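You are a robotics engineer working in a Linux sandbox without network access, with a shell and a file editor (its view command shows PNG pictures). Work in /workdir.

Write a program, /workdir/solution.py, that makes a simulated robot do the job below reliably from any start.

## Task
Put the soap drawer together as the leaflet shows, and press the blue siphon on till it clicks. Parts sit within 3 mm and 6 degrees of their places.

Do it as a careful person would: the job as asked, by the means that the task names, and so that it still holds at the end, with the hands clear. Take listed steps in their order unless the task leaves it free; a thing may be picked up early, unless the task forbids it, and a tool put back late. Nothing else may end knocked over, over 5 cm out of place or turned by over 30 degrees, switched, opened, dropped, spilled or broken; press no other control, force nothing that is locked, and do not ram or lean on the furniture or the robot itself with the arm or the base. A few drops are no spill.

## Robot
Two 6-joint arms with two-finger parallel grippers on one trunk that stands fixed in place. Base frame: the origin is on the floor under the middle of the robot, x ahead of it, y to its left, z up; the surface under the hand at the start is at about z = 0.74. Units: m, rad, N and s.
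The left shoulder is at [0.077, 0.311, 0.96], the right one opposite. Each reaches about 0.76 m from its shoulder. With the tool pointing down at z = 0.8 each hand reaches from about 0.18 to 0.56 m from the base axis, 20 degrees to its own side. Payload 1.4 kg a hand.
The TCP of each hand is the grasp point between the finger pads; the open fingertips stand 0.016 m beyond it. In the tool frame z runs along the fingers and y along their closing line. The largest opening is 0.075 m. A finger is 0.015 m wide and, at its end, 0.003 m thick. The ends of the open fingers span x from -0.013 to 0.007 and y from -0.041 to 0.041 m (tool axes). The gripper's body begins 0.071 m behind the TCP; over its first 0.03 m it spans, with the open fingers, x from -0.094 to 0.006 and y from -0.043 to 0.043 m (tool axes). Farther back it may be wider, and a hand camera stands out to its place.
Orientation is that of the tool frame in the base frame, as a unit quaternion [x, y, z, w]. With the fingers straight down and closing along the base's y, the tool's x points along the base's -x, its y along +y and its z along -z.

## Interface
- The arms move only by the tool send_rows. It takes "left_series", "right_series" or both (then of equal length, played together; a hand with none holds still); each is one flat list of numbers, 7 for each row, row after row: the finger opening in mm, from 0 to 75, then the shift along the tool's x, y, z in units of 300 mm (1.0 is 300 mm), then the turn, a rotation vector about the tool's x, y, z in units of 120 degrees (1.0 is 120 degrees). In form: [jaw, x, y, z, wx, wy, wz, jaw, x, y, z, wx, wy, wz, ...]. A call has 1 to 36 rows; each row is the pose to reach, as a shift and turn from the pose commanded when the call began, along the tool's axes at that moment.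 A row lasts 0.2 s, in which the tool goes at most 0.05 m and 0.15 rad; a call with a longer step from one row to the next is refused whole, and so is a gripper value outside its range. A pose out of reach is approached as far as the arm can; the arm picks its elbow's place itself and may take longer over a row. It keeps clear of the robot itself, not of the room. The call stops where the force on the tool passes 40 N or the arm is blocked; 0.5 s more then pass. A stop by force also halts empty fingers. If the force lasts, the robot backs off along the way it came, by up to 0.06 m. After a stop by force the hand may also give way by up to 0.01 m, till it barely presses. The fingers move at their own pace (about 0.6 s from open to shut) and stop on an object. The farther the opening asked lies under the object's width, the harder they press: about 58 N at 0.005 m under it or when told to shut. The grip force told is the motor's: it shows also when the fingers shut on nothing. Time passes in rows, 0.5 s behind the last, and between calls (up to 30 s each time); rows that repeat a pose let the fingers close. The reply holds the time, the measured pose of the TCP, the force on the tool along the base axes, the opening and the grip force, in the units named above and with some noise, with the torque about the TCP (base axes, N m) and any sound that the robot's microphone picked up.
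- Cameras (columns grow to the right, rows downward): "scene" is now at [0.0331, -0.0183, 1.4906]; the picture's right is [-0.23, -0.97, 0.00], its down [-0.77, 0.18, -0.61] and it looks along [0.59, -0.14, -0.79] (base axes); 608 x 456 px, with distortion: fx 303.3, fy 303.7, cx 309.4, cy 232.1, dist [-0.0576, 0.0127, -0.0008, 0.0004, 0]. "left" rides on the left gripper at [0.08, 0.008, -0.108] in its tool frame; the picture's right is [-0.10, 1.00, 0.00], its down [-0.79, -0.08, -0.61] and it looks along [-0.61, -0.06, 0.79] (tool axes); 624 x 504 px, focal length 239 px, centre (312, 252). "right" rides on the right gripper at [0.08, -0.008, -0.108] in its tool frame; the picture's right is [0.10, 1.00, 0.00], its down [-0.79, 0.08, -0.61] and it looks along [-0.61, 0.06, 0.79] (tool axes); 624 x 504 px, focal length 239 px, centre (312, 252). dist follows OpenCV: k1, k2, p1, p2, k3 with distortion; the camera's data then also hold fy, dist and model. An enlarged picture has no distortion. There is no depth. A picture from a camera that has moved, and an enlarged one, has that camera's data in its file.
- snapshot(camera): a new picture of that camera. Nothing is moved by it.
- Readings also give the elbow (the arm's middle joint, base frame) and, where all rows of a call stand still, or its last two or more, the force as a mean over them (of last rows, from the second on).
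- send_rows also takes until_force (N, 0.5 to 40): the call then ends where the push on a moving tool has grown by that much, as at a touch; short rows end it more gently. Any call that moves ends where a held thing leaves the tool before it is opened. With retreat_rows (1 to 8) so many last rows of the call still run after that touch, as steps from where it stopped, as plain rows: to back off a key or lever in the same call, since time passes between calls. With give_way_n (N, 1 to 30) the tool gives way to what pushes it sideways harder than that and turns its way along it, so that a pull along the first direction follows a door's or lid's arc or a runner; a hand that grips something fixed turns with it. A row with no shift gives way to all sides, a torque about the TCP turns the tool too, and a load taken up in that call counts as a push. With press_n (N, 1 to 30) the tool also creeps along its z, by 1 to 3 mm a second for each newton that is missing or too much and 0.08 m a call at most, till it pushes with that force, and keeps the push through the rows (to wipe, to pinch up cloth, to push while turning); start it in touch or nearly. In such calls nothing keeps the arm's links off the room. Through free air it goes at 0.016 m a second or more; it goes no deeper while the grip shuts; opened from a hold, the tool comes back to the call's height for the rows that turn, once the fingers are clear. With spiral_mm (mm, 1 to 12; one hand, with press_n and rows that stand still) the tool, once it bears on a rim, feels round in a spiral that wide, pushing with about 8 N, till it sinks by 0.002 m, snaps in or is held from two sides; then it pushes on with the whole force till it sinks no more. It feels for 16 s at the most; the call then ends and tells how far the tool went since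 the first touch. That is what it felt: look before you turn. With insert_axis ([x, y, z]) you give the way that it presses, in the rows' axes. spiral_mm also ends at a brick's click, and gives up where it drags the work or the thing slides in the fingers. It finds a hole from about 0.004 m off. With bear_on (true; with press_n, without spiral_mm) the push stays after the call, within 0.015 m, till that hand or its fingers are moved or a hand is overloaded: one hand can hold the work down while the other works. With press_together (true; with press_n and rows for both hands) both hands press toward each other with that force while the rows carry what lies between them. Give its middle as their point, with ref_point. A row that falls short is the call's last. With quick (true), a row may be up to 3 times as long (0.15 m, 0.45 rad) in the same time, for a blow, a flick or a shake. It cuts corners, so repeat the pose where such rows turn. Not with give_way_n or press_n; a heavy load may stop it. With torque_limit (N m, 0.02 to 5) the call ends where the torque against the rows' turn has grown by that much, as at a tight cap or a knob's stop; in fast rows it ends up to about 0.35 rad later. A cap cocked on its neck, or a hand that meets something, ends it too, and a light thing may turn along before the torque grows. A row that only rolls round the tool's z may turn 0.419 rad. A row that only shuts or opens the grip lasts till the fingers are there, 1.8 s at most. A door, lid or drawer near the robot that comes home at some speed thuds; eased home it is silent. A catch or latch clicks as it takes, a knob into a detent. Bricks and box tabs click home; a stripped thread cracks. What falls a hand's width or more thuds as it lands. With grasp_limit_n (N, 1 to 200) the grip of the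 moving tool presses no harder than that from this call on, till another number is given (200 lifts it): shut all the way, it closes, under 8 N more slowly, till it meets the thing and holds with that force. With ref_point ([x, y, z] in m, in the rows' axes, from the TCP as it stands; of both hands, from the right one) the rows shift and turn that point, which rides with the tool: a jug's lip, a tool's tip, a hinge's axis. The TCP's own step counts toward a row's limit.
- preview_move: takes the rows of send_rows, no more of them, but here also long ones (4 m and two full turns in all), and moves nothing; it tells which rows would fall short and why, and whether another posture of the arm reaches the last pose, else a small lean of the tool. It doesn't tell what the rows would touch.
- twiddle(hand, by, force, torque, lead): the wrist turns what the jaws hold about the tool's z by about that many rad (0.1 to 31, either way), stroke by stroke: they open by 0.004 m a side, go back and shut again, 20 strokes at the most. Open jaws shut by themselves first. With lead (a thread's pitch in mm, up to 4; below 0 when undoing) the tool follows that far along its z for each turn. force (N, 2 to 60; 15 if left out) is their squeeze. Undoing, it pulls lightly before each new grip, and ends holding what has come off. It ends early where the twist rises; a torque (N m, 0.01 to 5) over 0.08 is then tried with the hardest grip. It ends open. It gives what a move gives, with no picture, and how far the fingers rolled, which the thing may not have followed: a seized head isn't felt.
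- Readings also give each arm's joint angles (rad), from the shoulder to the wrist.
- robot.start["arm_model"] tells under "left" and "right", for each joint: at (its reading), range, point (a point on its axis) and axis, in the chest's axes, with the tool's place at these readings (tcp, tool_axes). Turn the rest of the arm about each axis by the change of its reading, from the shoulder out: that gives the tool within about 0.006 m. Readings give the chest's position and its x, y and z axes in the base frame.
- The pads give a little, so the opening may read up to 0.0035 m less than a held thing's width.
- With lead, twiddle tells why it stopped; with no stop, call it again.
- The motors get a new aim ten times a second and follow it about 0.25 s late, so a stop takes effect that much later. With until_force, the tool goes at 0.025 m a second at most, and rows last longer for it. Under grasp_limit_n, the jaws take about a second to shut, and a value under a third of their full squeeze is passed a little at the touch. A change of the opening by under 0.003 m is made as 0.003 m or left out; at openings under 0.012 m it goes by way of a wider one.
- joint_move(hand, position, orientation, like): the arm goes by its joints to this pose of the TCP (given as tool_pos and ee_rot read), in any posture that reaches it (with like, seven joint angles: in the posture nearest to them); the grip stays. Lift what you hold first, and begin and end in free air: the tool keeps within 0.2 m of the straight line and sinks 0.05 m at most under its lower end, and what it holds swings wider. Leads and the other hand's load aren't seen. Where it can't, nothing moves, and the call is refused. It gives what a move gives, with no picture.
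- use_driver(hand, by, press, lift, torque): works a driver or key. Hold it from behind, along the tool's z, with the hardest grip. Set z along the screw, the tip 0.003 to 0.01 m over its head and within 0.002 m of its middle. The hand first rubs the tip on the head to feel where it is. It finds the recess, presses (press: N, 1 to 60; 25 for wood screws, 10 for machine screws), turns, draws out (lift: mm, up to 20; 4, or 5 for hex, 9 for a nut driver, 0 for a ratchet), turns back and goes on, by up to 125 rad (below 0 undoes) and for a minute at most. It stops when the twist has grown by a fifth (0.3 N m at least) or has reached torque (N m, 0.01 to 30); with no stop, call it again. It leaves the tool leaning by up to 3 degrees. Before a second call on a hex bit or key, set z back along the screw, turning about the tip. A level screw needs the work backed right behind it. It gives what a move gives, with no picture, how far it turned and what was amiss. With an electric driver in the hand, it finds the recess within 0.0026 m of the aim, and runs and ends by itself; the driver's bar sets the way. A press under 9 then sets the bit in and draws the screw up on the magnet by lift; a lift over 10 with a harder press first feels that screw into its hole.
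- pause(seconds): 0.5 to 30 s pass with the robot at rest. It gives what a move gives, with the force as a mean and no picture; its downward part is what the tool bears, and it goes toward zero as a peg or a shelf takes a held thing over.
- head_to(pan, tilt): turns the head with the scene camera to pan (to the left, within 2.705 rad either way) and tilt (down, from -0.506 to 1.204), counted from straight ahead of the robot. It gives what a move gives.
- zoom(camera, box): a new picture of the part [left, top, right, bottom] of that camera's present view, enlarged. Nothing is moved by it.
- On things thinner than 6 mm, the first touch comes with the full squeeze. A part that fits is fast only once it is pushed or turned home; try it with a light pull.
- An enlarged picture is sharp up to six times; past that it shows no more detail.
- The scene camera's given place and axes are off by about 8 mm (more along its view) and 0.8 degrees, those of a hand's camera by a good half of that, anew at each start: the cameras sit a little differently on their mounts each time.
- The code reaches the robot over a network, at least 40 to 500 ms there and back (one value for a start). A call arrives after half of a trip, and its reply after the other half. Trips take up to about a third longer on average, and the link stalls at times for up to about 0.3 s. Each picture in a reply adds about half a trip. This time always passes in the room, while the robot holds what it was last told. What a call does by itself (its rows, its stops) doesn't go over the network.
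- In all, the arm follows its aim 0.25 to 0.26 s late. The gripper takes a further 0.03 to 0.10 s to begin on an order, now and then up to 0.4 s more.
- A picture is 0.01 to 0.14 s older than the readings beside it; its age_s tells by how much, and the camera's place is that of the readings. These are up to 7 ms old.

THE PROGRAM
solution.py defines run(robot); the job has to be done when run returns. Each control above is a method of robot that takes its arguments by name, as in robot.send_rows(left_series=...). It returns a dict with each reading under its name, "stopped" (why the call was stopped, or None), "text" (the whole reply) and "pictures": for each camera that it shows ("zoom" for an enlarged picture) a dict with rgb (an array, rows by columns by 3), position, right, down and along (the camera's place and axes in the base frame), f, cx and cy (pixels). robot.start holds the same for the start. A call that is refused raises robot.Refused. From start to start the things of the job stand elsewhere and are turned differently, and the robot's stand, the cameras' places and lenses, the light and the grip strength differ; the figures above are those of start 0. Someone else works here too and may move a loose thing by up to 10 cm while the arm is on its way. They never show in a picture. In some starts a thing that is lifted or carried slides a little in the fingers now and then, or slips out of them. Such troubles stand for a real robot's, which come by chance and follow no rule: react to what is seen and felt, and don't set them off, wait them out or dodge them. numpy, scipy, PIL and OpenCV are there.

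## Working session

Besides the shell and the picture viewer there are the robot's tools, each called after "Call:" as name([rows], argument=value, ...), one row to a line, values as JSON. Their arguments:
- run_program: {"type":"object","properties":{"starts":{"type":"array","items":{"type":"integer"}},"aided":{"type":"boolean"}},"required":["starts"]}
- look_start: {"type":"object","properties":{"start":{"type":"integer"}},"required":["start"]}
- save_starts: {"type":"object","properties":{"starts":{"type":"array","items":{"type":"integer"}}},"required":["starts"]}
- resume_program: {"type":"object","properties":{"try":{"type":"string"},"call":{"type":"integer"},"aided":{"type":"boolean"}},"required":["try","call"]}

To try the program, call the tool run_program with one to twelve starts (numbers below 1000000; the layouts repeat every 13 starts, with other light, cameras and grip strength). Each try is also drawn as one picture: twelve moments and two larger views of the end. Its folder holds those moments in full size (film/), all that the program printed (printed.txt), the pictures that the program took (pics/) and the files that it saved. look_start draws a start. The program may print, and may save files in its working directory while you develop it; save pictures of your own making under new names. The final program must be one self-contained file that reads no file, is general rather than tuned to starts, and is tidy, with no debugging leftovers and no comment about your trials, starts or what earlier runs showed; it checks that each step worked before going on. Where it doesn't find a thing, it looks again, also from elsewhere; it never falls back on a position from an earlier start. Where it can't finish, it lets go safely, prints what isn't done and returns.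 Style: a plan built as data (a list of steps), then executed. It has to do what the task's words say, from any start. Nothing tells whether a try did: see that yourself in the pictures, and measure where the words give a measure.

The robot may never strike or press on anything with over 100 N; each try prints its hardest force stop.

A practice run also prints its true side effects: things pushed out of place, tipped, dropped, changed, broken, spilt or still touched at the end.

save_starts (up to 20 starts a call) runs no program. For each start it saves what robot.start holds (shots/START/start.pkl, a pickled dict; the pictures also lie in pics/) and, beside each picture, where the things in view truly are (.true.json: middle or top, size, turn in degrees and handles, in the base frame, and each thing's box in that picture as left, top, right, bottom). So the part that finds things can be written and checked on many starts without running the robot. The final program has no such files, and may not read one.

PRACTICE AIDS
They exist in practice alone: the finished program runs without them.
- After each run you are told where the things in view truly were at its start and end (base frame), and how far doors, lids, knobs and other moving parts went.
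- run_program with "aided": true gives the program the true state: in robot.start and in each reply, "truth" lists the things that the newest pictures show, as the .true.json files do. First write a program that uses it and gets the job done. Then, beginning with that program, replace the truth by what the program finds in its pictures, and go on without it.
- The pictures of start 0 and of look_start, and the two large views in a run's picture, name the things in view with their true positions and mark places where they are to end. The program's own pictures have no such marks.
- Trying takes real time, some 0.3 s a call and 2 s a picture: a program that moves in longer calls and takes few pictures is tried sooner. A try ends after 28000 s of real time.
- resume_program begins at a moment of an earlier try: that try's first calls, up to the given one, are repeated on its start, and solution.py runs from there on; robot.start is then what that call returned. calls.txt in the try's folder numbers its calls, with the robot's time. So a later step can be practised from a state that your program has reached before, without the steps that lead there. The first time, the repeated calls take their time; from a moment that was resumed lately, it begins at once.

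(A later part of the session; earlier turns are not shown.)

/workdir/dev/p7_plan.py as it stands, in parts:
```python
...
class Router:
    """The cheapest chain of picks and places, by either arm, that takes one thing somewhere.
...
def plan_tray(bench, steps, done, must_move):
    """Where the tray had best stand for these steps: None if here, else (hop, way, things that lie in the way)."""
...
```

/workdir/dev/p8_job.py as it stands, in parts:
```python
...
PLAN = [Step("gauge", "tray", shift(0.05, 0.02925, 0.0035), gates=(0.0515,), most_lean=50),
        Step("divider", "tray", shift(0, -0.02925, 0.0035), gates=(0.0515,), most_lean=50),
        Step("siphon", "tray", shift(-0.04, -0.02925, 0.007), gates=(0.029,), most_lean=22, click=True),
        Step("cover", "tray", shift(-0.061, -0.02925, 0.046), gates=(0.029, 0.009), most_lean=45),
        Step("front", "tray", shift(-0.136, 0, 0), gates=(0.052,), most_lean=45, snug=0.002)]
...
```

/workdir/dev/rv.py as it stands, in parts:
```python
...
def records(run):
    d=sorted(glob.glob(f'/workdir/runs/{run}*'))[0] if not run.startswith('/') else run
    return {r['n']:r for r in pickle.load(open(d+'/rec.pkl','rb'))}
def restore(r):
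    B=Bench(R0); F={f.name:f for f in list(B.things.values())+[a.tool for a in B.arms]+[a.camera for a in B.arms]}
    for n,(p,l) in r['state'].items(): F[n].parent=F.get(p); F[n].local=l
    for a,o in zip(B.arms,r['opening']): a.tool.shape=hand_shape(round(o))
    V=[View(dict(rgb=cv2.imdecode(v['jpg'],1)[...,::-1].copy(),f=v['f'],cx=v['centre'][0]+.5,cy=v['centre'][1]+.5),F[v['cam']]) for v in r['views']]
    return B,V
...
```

```bash
cd /workdir/runs; cat 025_start106/printed.txt | tail -5; tail -7 025_start106/log.txt | cut -c1-200; tail -3 025_start106/calls.txt | cut -c1-200; for s in 11 102; do grep -B6 -A6 "left the tool" 025_start$s/log.txt | tail -13 | cut -c1-160; done; grep -B3 -A1 -m2 "no clear" 025_start10/log.txt | cut -c1-160
```

```text
  search tray (array([447., -14., 767.]), None, False) 
  anchor [470.  -22.5] [array([-1.7,  1.4,  0.8,  1.9, -2.6,  4.7,  0.9,  2.8,  3.1]), array([-0.6, -1. , -0.4, -1.2,  1.3,  1.1, -0.9,  2.8, -2.3])]
  table#1 c14 known ['tr']
  search block (array([ 494., -276.,  753.]), None, False) 
  search cover (array([511., 189., 752.]), None, False) 
  search front (array([645., 165., 779.]), None, False) 
  search siphon (array([ 638., -167.,  749.]), None, False) 
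20 19.9 s zoom
21 20.2 s zoom
22 20.3 s zoom
  look#24 c115 r tool[-1.9 0.9 -1.6 0.3 -0.5 -0.6] bl0.73/529 ga0.70/233
  look#25 c117 r tool[-0.0 0.2 0.2 -0.1 -0.1 0.0] bl0.76/320 ga0.59/238
  look#26 c119 r tool[-0.0 -0.0 0.2 -0.0 -0.0 -0.0] bl0.75/320 ga0.73/201
   send c120 r n2 jaw2.0 read-cmd[0.4 -0.3 0.1 0.3 -0.0 -0.1] F[-0.2  0.3  1.8]
  look#27 c122 r tool[-0.1 0.9 -1.0 -0.0 0.1 0.3] bl0.75/299 ga0.75/152 slid[-0.2 0.1 0.1 0.1 0.0 0.2]
thread c122 t202 
   !! 123 t205 stopped in row 8 (right hand): the held thing left the tool
RECOVER it slipped out of the right hand
  table#28 c130 known ['tr', 'bl', 'di', 'co', 'fr', 'si']
  search gauge False 29
  table#30 c140 known ['tr', 'bl', 'di', 'co', 'fr', 'si']
  search gauge False 31
  table#32 c150 known ['tr', 'bl', 'di', 'co', 'fr', 'si']
  look#26 c126 r tool[-1.2 0.7 0.8 0.4 -0.6 -0.4] bl0.72/523 ga0.81/233
  look#27 c128 r tool[-0.0 0.2 0.1 -0.0 -0.1 0.0] bl0.76/320 ga0.76/187
  look#28 c130 r tool[0.0 -0.1 -0.1 -0.1 -0.0 0.0] bl0.74/320 ga0.76/197
   send c131 r n2 jaw2.1 read-cmd[0.0 0.2 0.0 -0.1 -0.2 -0.1] F[-0.5  0.2  0.7]
  look#29 c133 r tool[-0.8 0.4 -1.1 -0.0 0.0 0.2] bl0.75/299 ga0.83/145 slid[-0.1 0.0 0.2 0.2 0.2 0.2]
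thread c133 t165 
   !! 134 t167 stopped in row 8 (right hand): the held thing left the tool
RECOVER it slipped out of the right hand
  table#30 c141 known ['tr', 'bl', 'di', 'co', 'fr', 'si']
  search gauge False 31
  table#32 c151 known ['tr', 'bl', 'di', 'co', 'fr', 'si']
  search gauge False 33
  table#34 c161 known ['tr', 'bl', 'di', 'co', 'fr', 'si']
  table#69 c284 known ['tr', 'bl', 'ga', 'di', 'co', 'fr', 'si']
  look#70 c287 l tool[-0.7 0.2 -0.4 -0.2 -0.2 0.3] tr0.84/640 bl0.69/315 di0.40/79 si0.74/115
close_on c287 t432 cover/right lean 19>20 w6 tray from [348. 187. 740.] to [ 372. -101.  786.]
RECOVER no clear way for the right arm
  table#71 c293 known ['tr', 'bl', 'ga', 'di', 'co', 'fr', 'si']
  look#72 c296 l tool[-0.4 -0.2 -0.3 -0.1 -0.2 0.1] tr0.84/640 bl0.68/313 di0.42/76 co0.88/102 si0.75/113
close_on c296 t432 cover/right lean 19>20 w6 tray from [348. 187. 740.] to [ 373. -101.  786.]
RECOVER no clear way for the right arm
  table#73 c302 known ['tr', 'bl', 'ga', 'di', 'co', 'fr', 'si']
```

View /workdir/runs/025_start102/film.png

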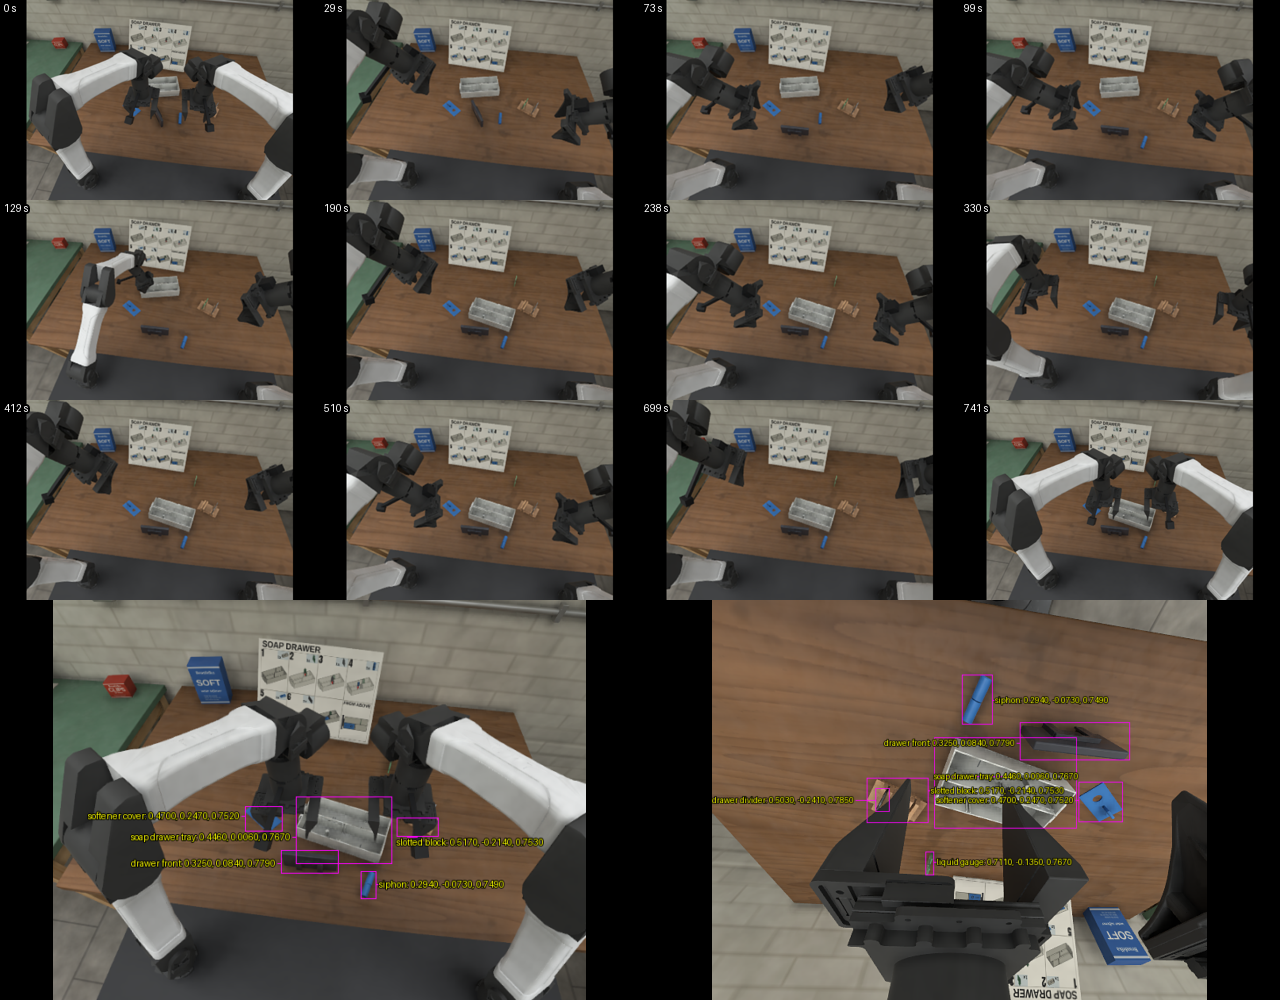

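```bash
free -m | head -2; cat /sys/fs/cgroup/memory.max /sys/fs/cgroup/memory.events 2>/dev/null | tr '\n' ' '; cd /workdir/dev; cat > t24.py <<'E'
from rv import *
import resource,time
R=records('025_start101'); B,V=restore(R[2]); print(resource.getrusage(0).ru_maxrss//1024)
for st in PLAN:
    t=time.time(); r=Router(B,B.things[st.part],st); print(st.part,r.cost.shape,resource.getrusage(0).ru_maxrss//1024,round(time.time()-t,1))
plan_tray(B,PLAN,[],False); print(resource.getrusage(0).ru_maxrss//1024)
E
python t24.py; sed -n 131,136p /workdir/runs/025_start102/calls.txt | cut -c1-200
```

```text
               total        used        free      shared  buff/cache   available
Mem:            3984         344        3414          13         463        3640
116
gauge (654, 2, 2, 82) 153 0.1
divider (654, 2, 2, 82) 156 0.1
siphon (847, 2, 24, 68) 652 0.8
cover (698, 2, 1, 56) 652 0.1
front (1034, 2, 1, 178) 652 0.3
885
131 163.2 s send_rows
132 164.6 s send_rows
133 164.7 s zoom
134 166.9 s send_rows
135 170.8 s send_rows
136 173.8 s send_rows
```

Call:
run_program(starts=[106])

```text
start 106: the program ran to its end; ended at 570 s after 532 calls; force stops 0; side effects: none; picture: runs/026_start106/film.png
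truly, at the start (base frame, m): soap drawer tray middle [0.471, -0.019, 0.767], turned -168.0 degrees; liquid gauge middle [0.499, -0.246, 0.785], turned -108.0 degrees; drawer divider middle [0.481, -0.303, 0.785], turned -108.0 degrees; softener cover middle [0.508, 0.193, 0.752], turned 99.0 degrees; drawer front middle [0.638, 0.162, 0.779], turned -133.0 degrees; siphon middle [0.635, -0.165, 0.749], turned 35.0 degrees; slotted block middle [0.49, -0.273, 0.753], turned -108.0 degrees
truly, at the end (base frame, m): soap drawer tray middle [0.405, 0.002, 0.767], turned -165.0 degrees; liquid gauge middle [0.36, -0.04, 0.781], turned 15.0 degrees; drawer divider middle [0.394, 0.03, 0.781], turned 15.0 degrees; softener cover middle [0.453, 0.046, 0.798], turned -165.0 degrees; drawer front middle [0.549, 0.116, 0.751], turned 34.0 degrees; siphon middle [0.432, 0.04, 0.781], turned -7.0 degrees; slotted block middle [0.49, -0.275, 0.753], turned -107.0 degrees
divider: the divider does not thread in
siphon: it slipped out of the right hand
siphon: it slipped out of the left hand
front: it slipped out of the left hand
front: no way to pick up the front
front: no way to pick up the front
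front: no way to pick up the front
front: no way to pick up the front
front: no way to pick up the front
front: no way to pick up the front
front: no way to pick up the front
front: no way to pick up the front
front: no way to pick up the front
front: no way to pick up the front
front: no way to pick up the front
front: no way to pick up the front
front: no way to pick up the front
the front would not go in
not done: the front is not in its place
```

```bash
cd /workdir/dev; grep -B3 -A5 "slipped out of the left" /workdir/runs/026_start106/log.txt | tail -9 | cut -c1-130; echo "$(sed -n '/STEP divider/,/DONE divider/p' /workdir/runs/026_start106/log.txt | grep -oE 'seat\[[^]]*\]|^push_home|send .* n5 jaw[12]' | sed -E 's/send.*/>/; s/seat//' | tr '\n' ' ' | grep -oE '\[[^]]*\] > \[[^]]*\]|push_home \[[^]]*\]' | tr '\n' ';')"; n=$(grep "search front" /workdir/runs/026_start106/log.txt | tail -1 | awk '{print $NF}'); python rv.py 026_start106 $n -c 3 -s 0.7
```

```text
  look#125 c464 l tool[0.0 0.0 0.0 0.0 0.0 0.0] fr0.86/108 slid[-0.4 0.5 -0.2 -0.2 -0.2 0.1]
thread c464 t510 
   !! 465 t512 stopped in row 7 (left hand): the held thing left the tool
RECOVER it slipped out of the left hand
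  table#126 c472 known ['tr', 'bl', 'ga', 'di', 'co', 'si']
  search front (array([552., 117., 751.]), None, 91) 127
  table#128 c482 known ['tr', 'bl', 'ga', 'di', 'co', 'fr', 'si']
RECOVER no way to pick up the front
  table#129 c486 known ['tr', 'bl', 'ga', 'di', 'co', 'fr', 'si']
[0.5 -0.9 56.2 -0.0 0.1 -0.1] > [0.3 -1.1 50.3 -0.7 0.3 -0.3];[0.2 -0.4 55.0 0.2 0.0 0.3] > [0.4 -0.1 50.1 -0.7 0.3 0.1];[0.4 0.1 54.2 -0.1 -0.2 -0.2] > [0.5 -0.0 50.3 -0.8 0.2 -0.3];[0.6 -0.1 56.4 0.0 -0.0 -0.0] > [-0.2 -0.0 50.2 -0.1 0.0 -0.3];[-1.2 0.0 55.6 0.1 0.3 -0.2] > [-0.2 1.6 43.6 -0.0 -0.1 0.1];push_home [-0.6 1.1 0.9 0.0 0.1 0.2];
```

View /tmp/a.png

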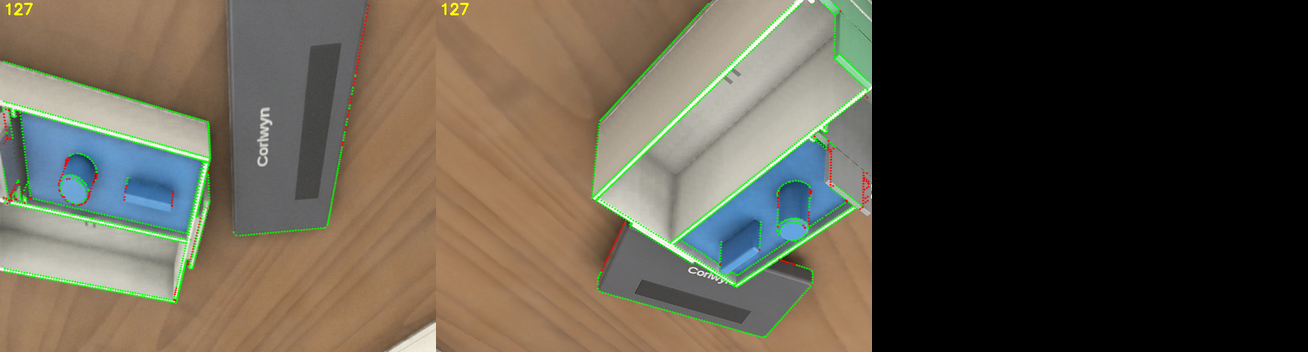

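```bash
cd /workdir/dev; ls; wc -l p*.py hook.py; cat build.sh; cat p1*.py p2*.py
```

```text
armerr.pkl
base0.py
build.sh
e1.py
e2.py
e3.py
e4.py
e5.py
e6.py
e7.py
ed.py
hook.py
kin0.py
p1_geometry.py
p2_models.py
p3_vision.py
p4_things.py
p5_arm.py
p6_bench.py
p7_plan.py
p8_job.py
rv.py
sm.sh
t1.py
t10.py
t11.py
t12.py
t13.py
t14.py
t15.py
t16.py
t17.py
t18.py
t19.py
t2.py
t20.py
t21.py
t22.py
t23.py
t24.py
t3.py
t4.py
t5.py
t6.py
t7.py
t8.py
t9.py
tools.py
trayviews.pkl
   173 p1_geometry.py
    77 p2_models.py
   194 p3_vision.py
   281 p4_things.py
   222 p5_arm.py
   401 p6_bench.py
   227 p7_plan.py
   270 p8_job.py
    77 hook.py
  1922 total
#!/bin/bash
cd /workdir/dev; cat p1_*.py p2_*.py p3_*.py p4_*.py p5_*.py p6_*.py p7_*.py p8_*.py > ../solution.py
[ "$1" = final ] || cat hook.py >> ../solution.py
python -m py_compile ../solution.py && wc -l ../solution.py
"""Puts the soap drawer together: gauge, divider, siphon, cover, front.

Every part is a small solid model that is fitted to the edges in the camera
pictures. The fits steer the hands, since the arms' own readings are only
good to a centimetre. A search over grips and resting places finds a way for
each part to its seat, moving the tray first where a seat is out of reach.
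"""
import functools
import itertools
import re
from collections import namedtuple

import cv2
import numpy as np
from scipy.spatial import ConvexHull
from scipy.spatial.transform import Rotation

MM = 0.001
DEG = np.pi / 180
FORWARD, LEFT, UP = np.eye(3)
inv = np.linalg.inv
norm = np.linalg.norm


class Trouble(Exception):
    """A step did not go as planned."""


# ---------------------------------------------------------------- poses

def turn(vector):
    return Rotation.from_rotvec(vector).as_matrix()


def turn_of(matrix):
    return Rotation.from_matrix(matrix).as_rotvec()


def pose(rotation=np.eye(3), position=(0, 0, 0)):
    T = np.eye(4)
    T[:3, :3], T[:3, 3] = rotation, position
    return T


def shift(x=0.0, y=0.0, z=0.0):
    return pose(position=(x, y, z))


def spin(x=0.0, y=0.0, z=0.0):
    return pose(turn([x, y, z]))


def lifted(T, height):
    return shift(z=height) @ T


def nudged(T, delta):
    """T shifted by delta[:3] and turned about its own origin by delta[3:], in the outer axes."""
    return pose(turn(delta[3:]) @ T[:3, :3], T[:3, 3] + delta[:3])


def gap(T, goal):
    """The nudge that takes T to goal."""
    return np.r_[goal[:3, 3] - T[:3, 3], turn_of(goal[:3, :3] @ T[:3, :3].T)]


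def place(T, points):
    """Points taken into the outer axes by one pose or by each of many."""
    moved = np.asarray(points) @ np.swapaxes(T[..., :3, :3], -1, -2)
    return moved + (T[..., None, :3, 3] if np.ndim(points) > 1 else T[..., :3, 3])


def unit(v):
    return v / (norm(v, axis=-1, keepdims=True) + 1e-12)


def dot(a, b):
    return (a * b).sum(-1)


# ---------------------------------------------------------------- solid models

class Shape:
    """A union of coloured convex solids, each given by its corner points in mm."""

    def __init__(self, solids, crease=35 * DEG):
        planes, colours, edges, corners, self.first = [], [], [], [], []
        for points, colour in solids:
            points = np.asarray(points, float) * MM
            hull = ConvexHull(points)
            faces, face_of = np.unique(hull.equations.round(7), axis=0, return_inverse=True)
            face_of = face_of.ravel()
            self.first.append(sum(map(len, planes)))
            planes.append(faces)
            colours.append(colour)
            corners.append(points[hull.vertices])
            for i, k in np.ndindex(*hull.neighbors.shape):
                j = hull.neighbors[i, k]
                if i < j and face_of[i] != face_of[j]:
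                    a, b = points[np.delete(hull.simplices[i], k)]
                    edges.append([a, b, hull.equations[i, :3], hull.equations[j, :3]])
        self.planes = np.vstack(planes).astype(np.float32)
        self.solid_of = np.repeat(np.arange(len(planes)), [len(p) for p in planes])
        self.colours = np.array(colours, float)
        self.edges = np.array(edges)
        self.sharp = dot(self.edges[:, 2], self.edges[:, 3]) < np.cos(crease)
        self.corners = np.vstack(corners)
        self.low, self.high = self.corners.min(0), self.corners.max(0)
        self.middle = (self.low + self.high) / 2
        self.radius = norm(self.corners - self.middle, axis=1).max()

    def cast(self, origin, rays):
        """Distance, face normal and colour where unit rays from origin first meet the shape."""
        depth = np.full(len(rays), np.inf)
        normal, colour = np.zeros((2, len(rays), 3))
        near = np.flatnonzero(norm(np.cross(rays, self.middle - origin), axis=1) < self.radius)
        if len(near):
            slope = self.planes[:, :3] @ rays[near].T.astype(np.float32) + np.float32(1e-12)
            t = -(self.planes @ np.r_[origin, 1].astype(np.float32))[:, None] / slope
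            entering = np.where(slope < 0, t, -np.inf)
            enter = np.maximum.reduceat(entering, self.first)
            leave = np.minimum.reduceat(np.where(slope > 0, t, np.inf), self.first)
            enter = np.where((enter < leave) & (enter > 0), enter, np.inf)
            solid = enter.argmin(0)
            face = np.where(self.solid_of[:, None] == solid, entering, -np.inf).argmax(0)
            depth[near], normal[near], colour[near] = enter.min(0), self.planes[face, :3], self.colours[solid]
        return depth, normal, colour

    def distance(self, points):
        """How far points lie outside the shape (a lower bound; below zero inside)."""
        outside = self.planes[:, :3] @ points.T + self.planes[:, 3:]
        return np.maximum.reduceat(outside, self.first).min(0)

    def outline(self, eye):
        """End points of the edges that show from eye as an outline or a crease."""
        a, _, n1, n2 = self.edges.transpose(1, 0, 2)
        one, other = dot(eye - a, n1) > 0, dot(eye - a, n2) > 0
        shown = (one != other) | (one & other & self.sharp)
        return self.edges[shown, 0], self.edges[shown, 1]

    def dots(self):
        """Points spread along all edges."""
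        points = np.vstack([np.linspace(a, b, int(norm(b - a) / 0.006) + 2) for a, b in self.edges[:, :2]])
        return points[np.unique((points / 0.002).round(), axis=0, return_index=True)[1]]

    def touches(self, T, other, margin):
        """Whether this shape, at pose T in the other's axes, comes within margin of the other."""
        if norm(place(T, self.middle) - other.middle) > self.radius + other.radius + margin:
            return False
        for solid, points in ((other, place(T, self.dots)), (self, place(inv(T), other.dots))):
            points = points[((points > solid.low - margin) & (points < solid.high + margin)).all(1)]
            if len(points) and solid.distance(points).min() < margin:
                return True
        return False


def box(x, y, z):
    return np.array(list(itertools.product(x, y, z)), float)


def rounded(x, y, z, r, steps=2):
    """A box whose edges are rounded with radius r."""
    ways = unit(box(*[np.arange(steps)] * 3)[1:])
    middle, half = np.mean([x, y, z], 1), np.ptp([x, y, z], axis=1) / 2
    return np.vstack([middle + sign * (half - r + r * ways) for sign in box(*[(-1, 1)] * 3)])


def barrel(x, y, rings, sides=24):
    """An upright round solid from rings of (radius, height)."""
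    a = np.arange(sides) * 2 * np.pi / sides
    return np.vstack([np.c_[x + r * np.cos(a), y + r * np.sin(a), np.full(sides, z)] for r, z in rings])


# ---------------------------------------------------------------- the parts (mm)

WOOD, WHITE, SHADED, BLUE = (150, 105, 72), (205, 202, 195), (135, 133, 128), (60, 125, 195)
GREEN, GREY, DARK, PALE, BLACK = (90, 170, 120), (125, 125, 133), (85, 82, 92), (205, 155, 112), (50, 48, 46)

GAUGE_X, DIVIDER_X, PEG_X, BAY_Y = 50, 0, -40, 29.25


def tray_shape():
    """x runs from the T-rail to the back; the gauge's bay is at +y, the siphon's at -y."""
    solids = [rounded((-120, 120), (y - 1.55, y + 1.55), (0, 55), 0.8) for y in (-58.5, 0, 58.5)]
    solids += [rounded((x - 1.55, x + 1.55), (-57, 57), (0, 55), 0.8) for x in (-118.4, 118.4)]
    for x, bay in ((GAUGE_X, 1), (DIVIDER_X, -1)):
        for y, side in itertools.product(bay * np.array([(1.5, 5.5), (53, 57)]), (-1, 1)):
            solids.append(np.vstack([box(x + side * np.array([1.8, 5]), y, (3, 48)),
                                     box(x + side * np.array([3.3, 5]), y, [54])]))
    solids += [box((-117, -6.5), y, (42.5, 45.5)) for y in ((-4.5, -1.5), (-57, -54))]
    solids.append(barrel(PEG_X, -BAY_Y, [(5, 3), (5, 35), (4, 36)], 16))
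    solids.append(box((-123.7, -120), (-18, 18), (1, 50.2)))
    solids.append(np.vstack([box((-127.7, -123.7), (-28, 28), (1, 44.5)), box((-127, -124.4), (-26, 26), [50.2])]))
    floor = box((-119, 119), (-59, 59), (0, 3))
    return Shape([(s, WHITE) for s in solids] + [(floor, SHADED)], crease=40 * DEG)


def plate_shape(colour):
    """The gauge or the divider, upright, with its tab on top."""
    return Shape([(box((-1.5, 1.5), (-27.2, 27.2), (0, 50.3)), colour),
                  (box((-1.5, 1.5), (-11.9, 11.9), (50.3, 74)), colour)])


def cover_shape():
    """A thin plate with the siphon's hole at +x and a fin to hold it by."""
    a = np.arange(17) * np.pi / 8
    ring = np.c_[np.cos(a), np.sin(a)]
    square = 27 * ring / abs(ring).max(1, keepdims=True)
    solids = [box(x, (-27, 27), (0, 2)) for x in ((-55, -6), (48, 55))]
    for k in range(16):
        solids.append([(x + 21, y, z) for x, y in [*(10 * ring[k:k + 2]), *square[k:k + 2]] for z in (0, 2)])
    solids.append(rounded((-39.2, -8.8), (-3, 3), (0.1, 23.7), 1))
    return Shape([(s, BLUE) for s in solids], crease=60 * DEG)


def front_shape():
    """Upright, with the channel for the T-rail on its +x side."""
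    solids = [rounded((-7, 7), (-72, 72), (0, 78.2), 3.3)]
    solids += [box((7, 14.8), y, (0.5, 56.5)) for y in ((-35.7, -21), (21, 35.7))]
    solids.append(box((7, 14.8), (-21, 21), (51, 56.5)))
    return Shape([(s, DARK) for s in solids], crease=60 * DEG)


def siphon_shape():
    """Upright, with its bore at the bottom."""
    return Shape([(barrel(0, 0, [(9, 0), (9, 66.5), (7.5, 68)], 32), BLUE)], crease=40 * DEG)


def block_shape():
    solids = [box((-57.8, 57.8), (-34, 34), (0, 8))]
    solids += [box((x - 4, x + 4), (-34, 34), (8, 26)) for x in (-37, -23, 23, 37)]
    return Shape([(s, PALE) for s in solids])


@functools.cache
def hand_shape(opening, tips_only=False):
    """The gripper in the tool's axes: its bare fingertips, or all of it with a margin that grows toward the wrist."""
    sections = ((16.4, -5.8, 4.8, 2.9), (10, -13, 7, 2.3), (-11.65, -28, 5.6, 7.5), (-42, -44, 5.8, 20),
                (-58, -92, 6, 24), (-72, -92, 6, 24))
    margins = np.zeros(6) if tips_only else (1.2, 1.5, 2.5, 4, 6, 6)
    solids = []
    for side in (-1, 1):
        cuts = [box((x0 - m, x1 + m), side * (opening / 2 + np.array([0.34 - 0.1 * m, thick + m])), [z + m])
                for (z, x0, x1, thick), m in zip(sections, margins)]
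        solids += [np.vstack(cuts[:3]), np.vstack(cuts[2:4])] + ([] if tips_only else [np.vstack(cuts[3:])])
    if not tips_only:
        solids += [box((-101, 11), (-52, 52), (-105, -65)), barrel(-44, 0, [(42, -105), (42, -210)], 8),
                   box((64, 110), (-28, 28), (-142, -94))]
    return Shape([(s, BLACK) for s in solids], crease=np.pi)
```

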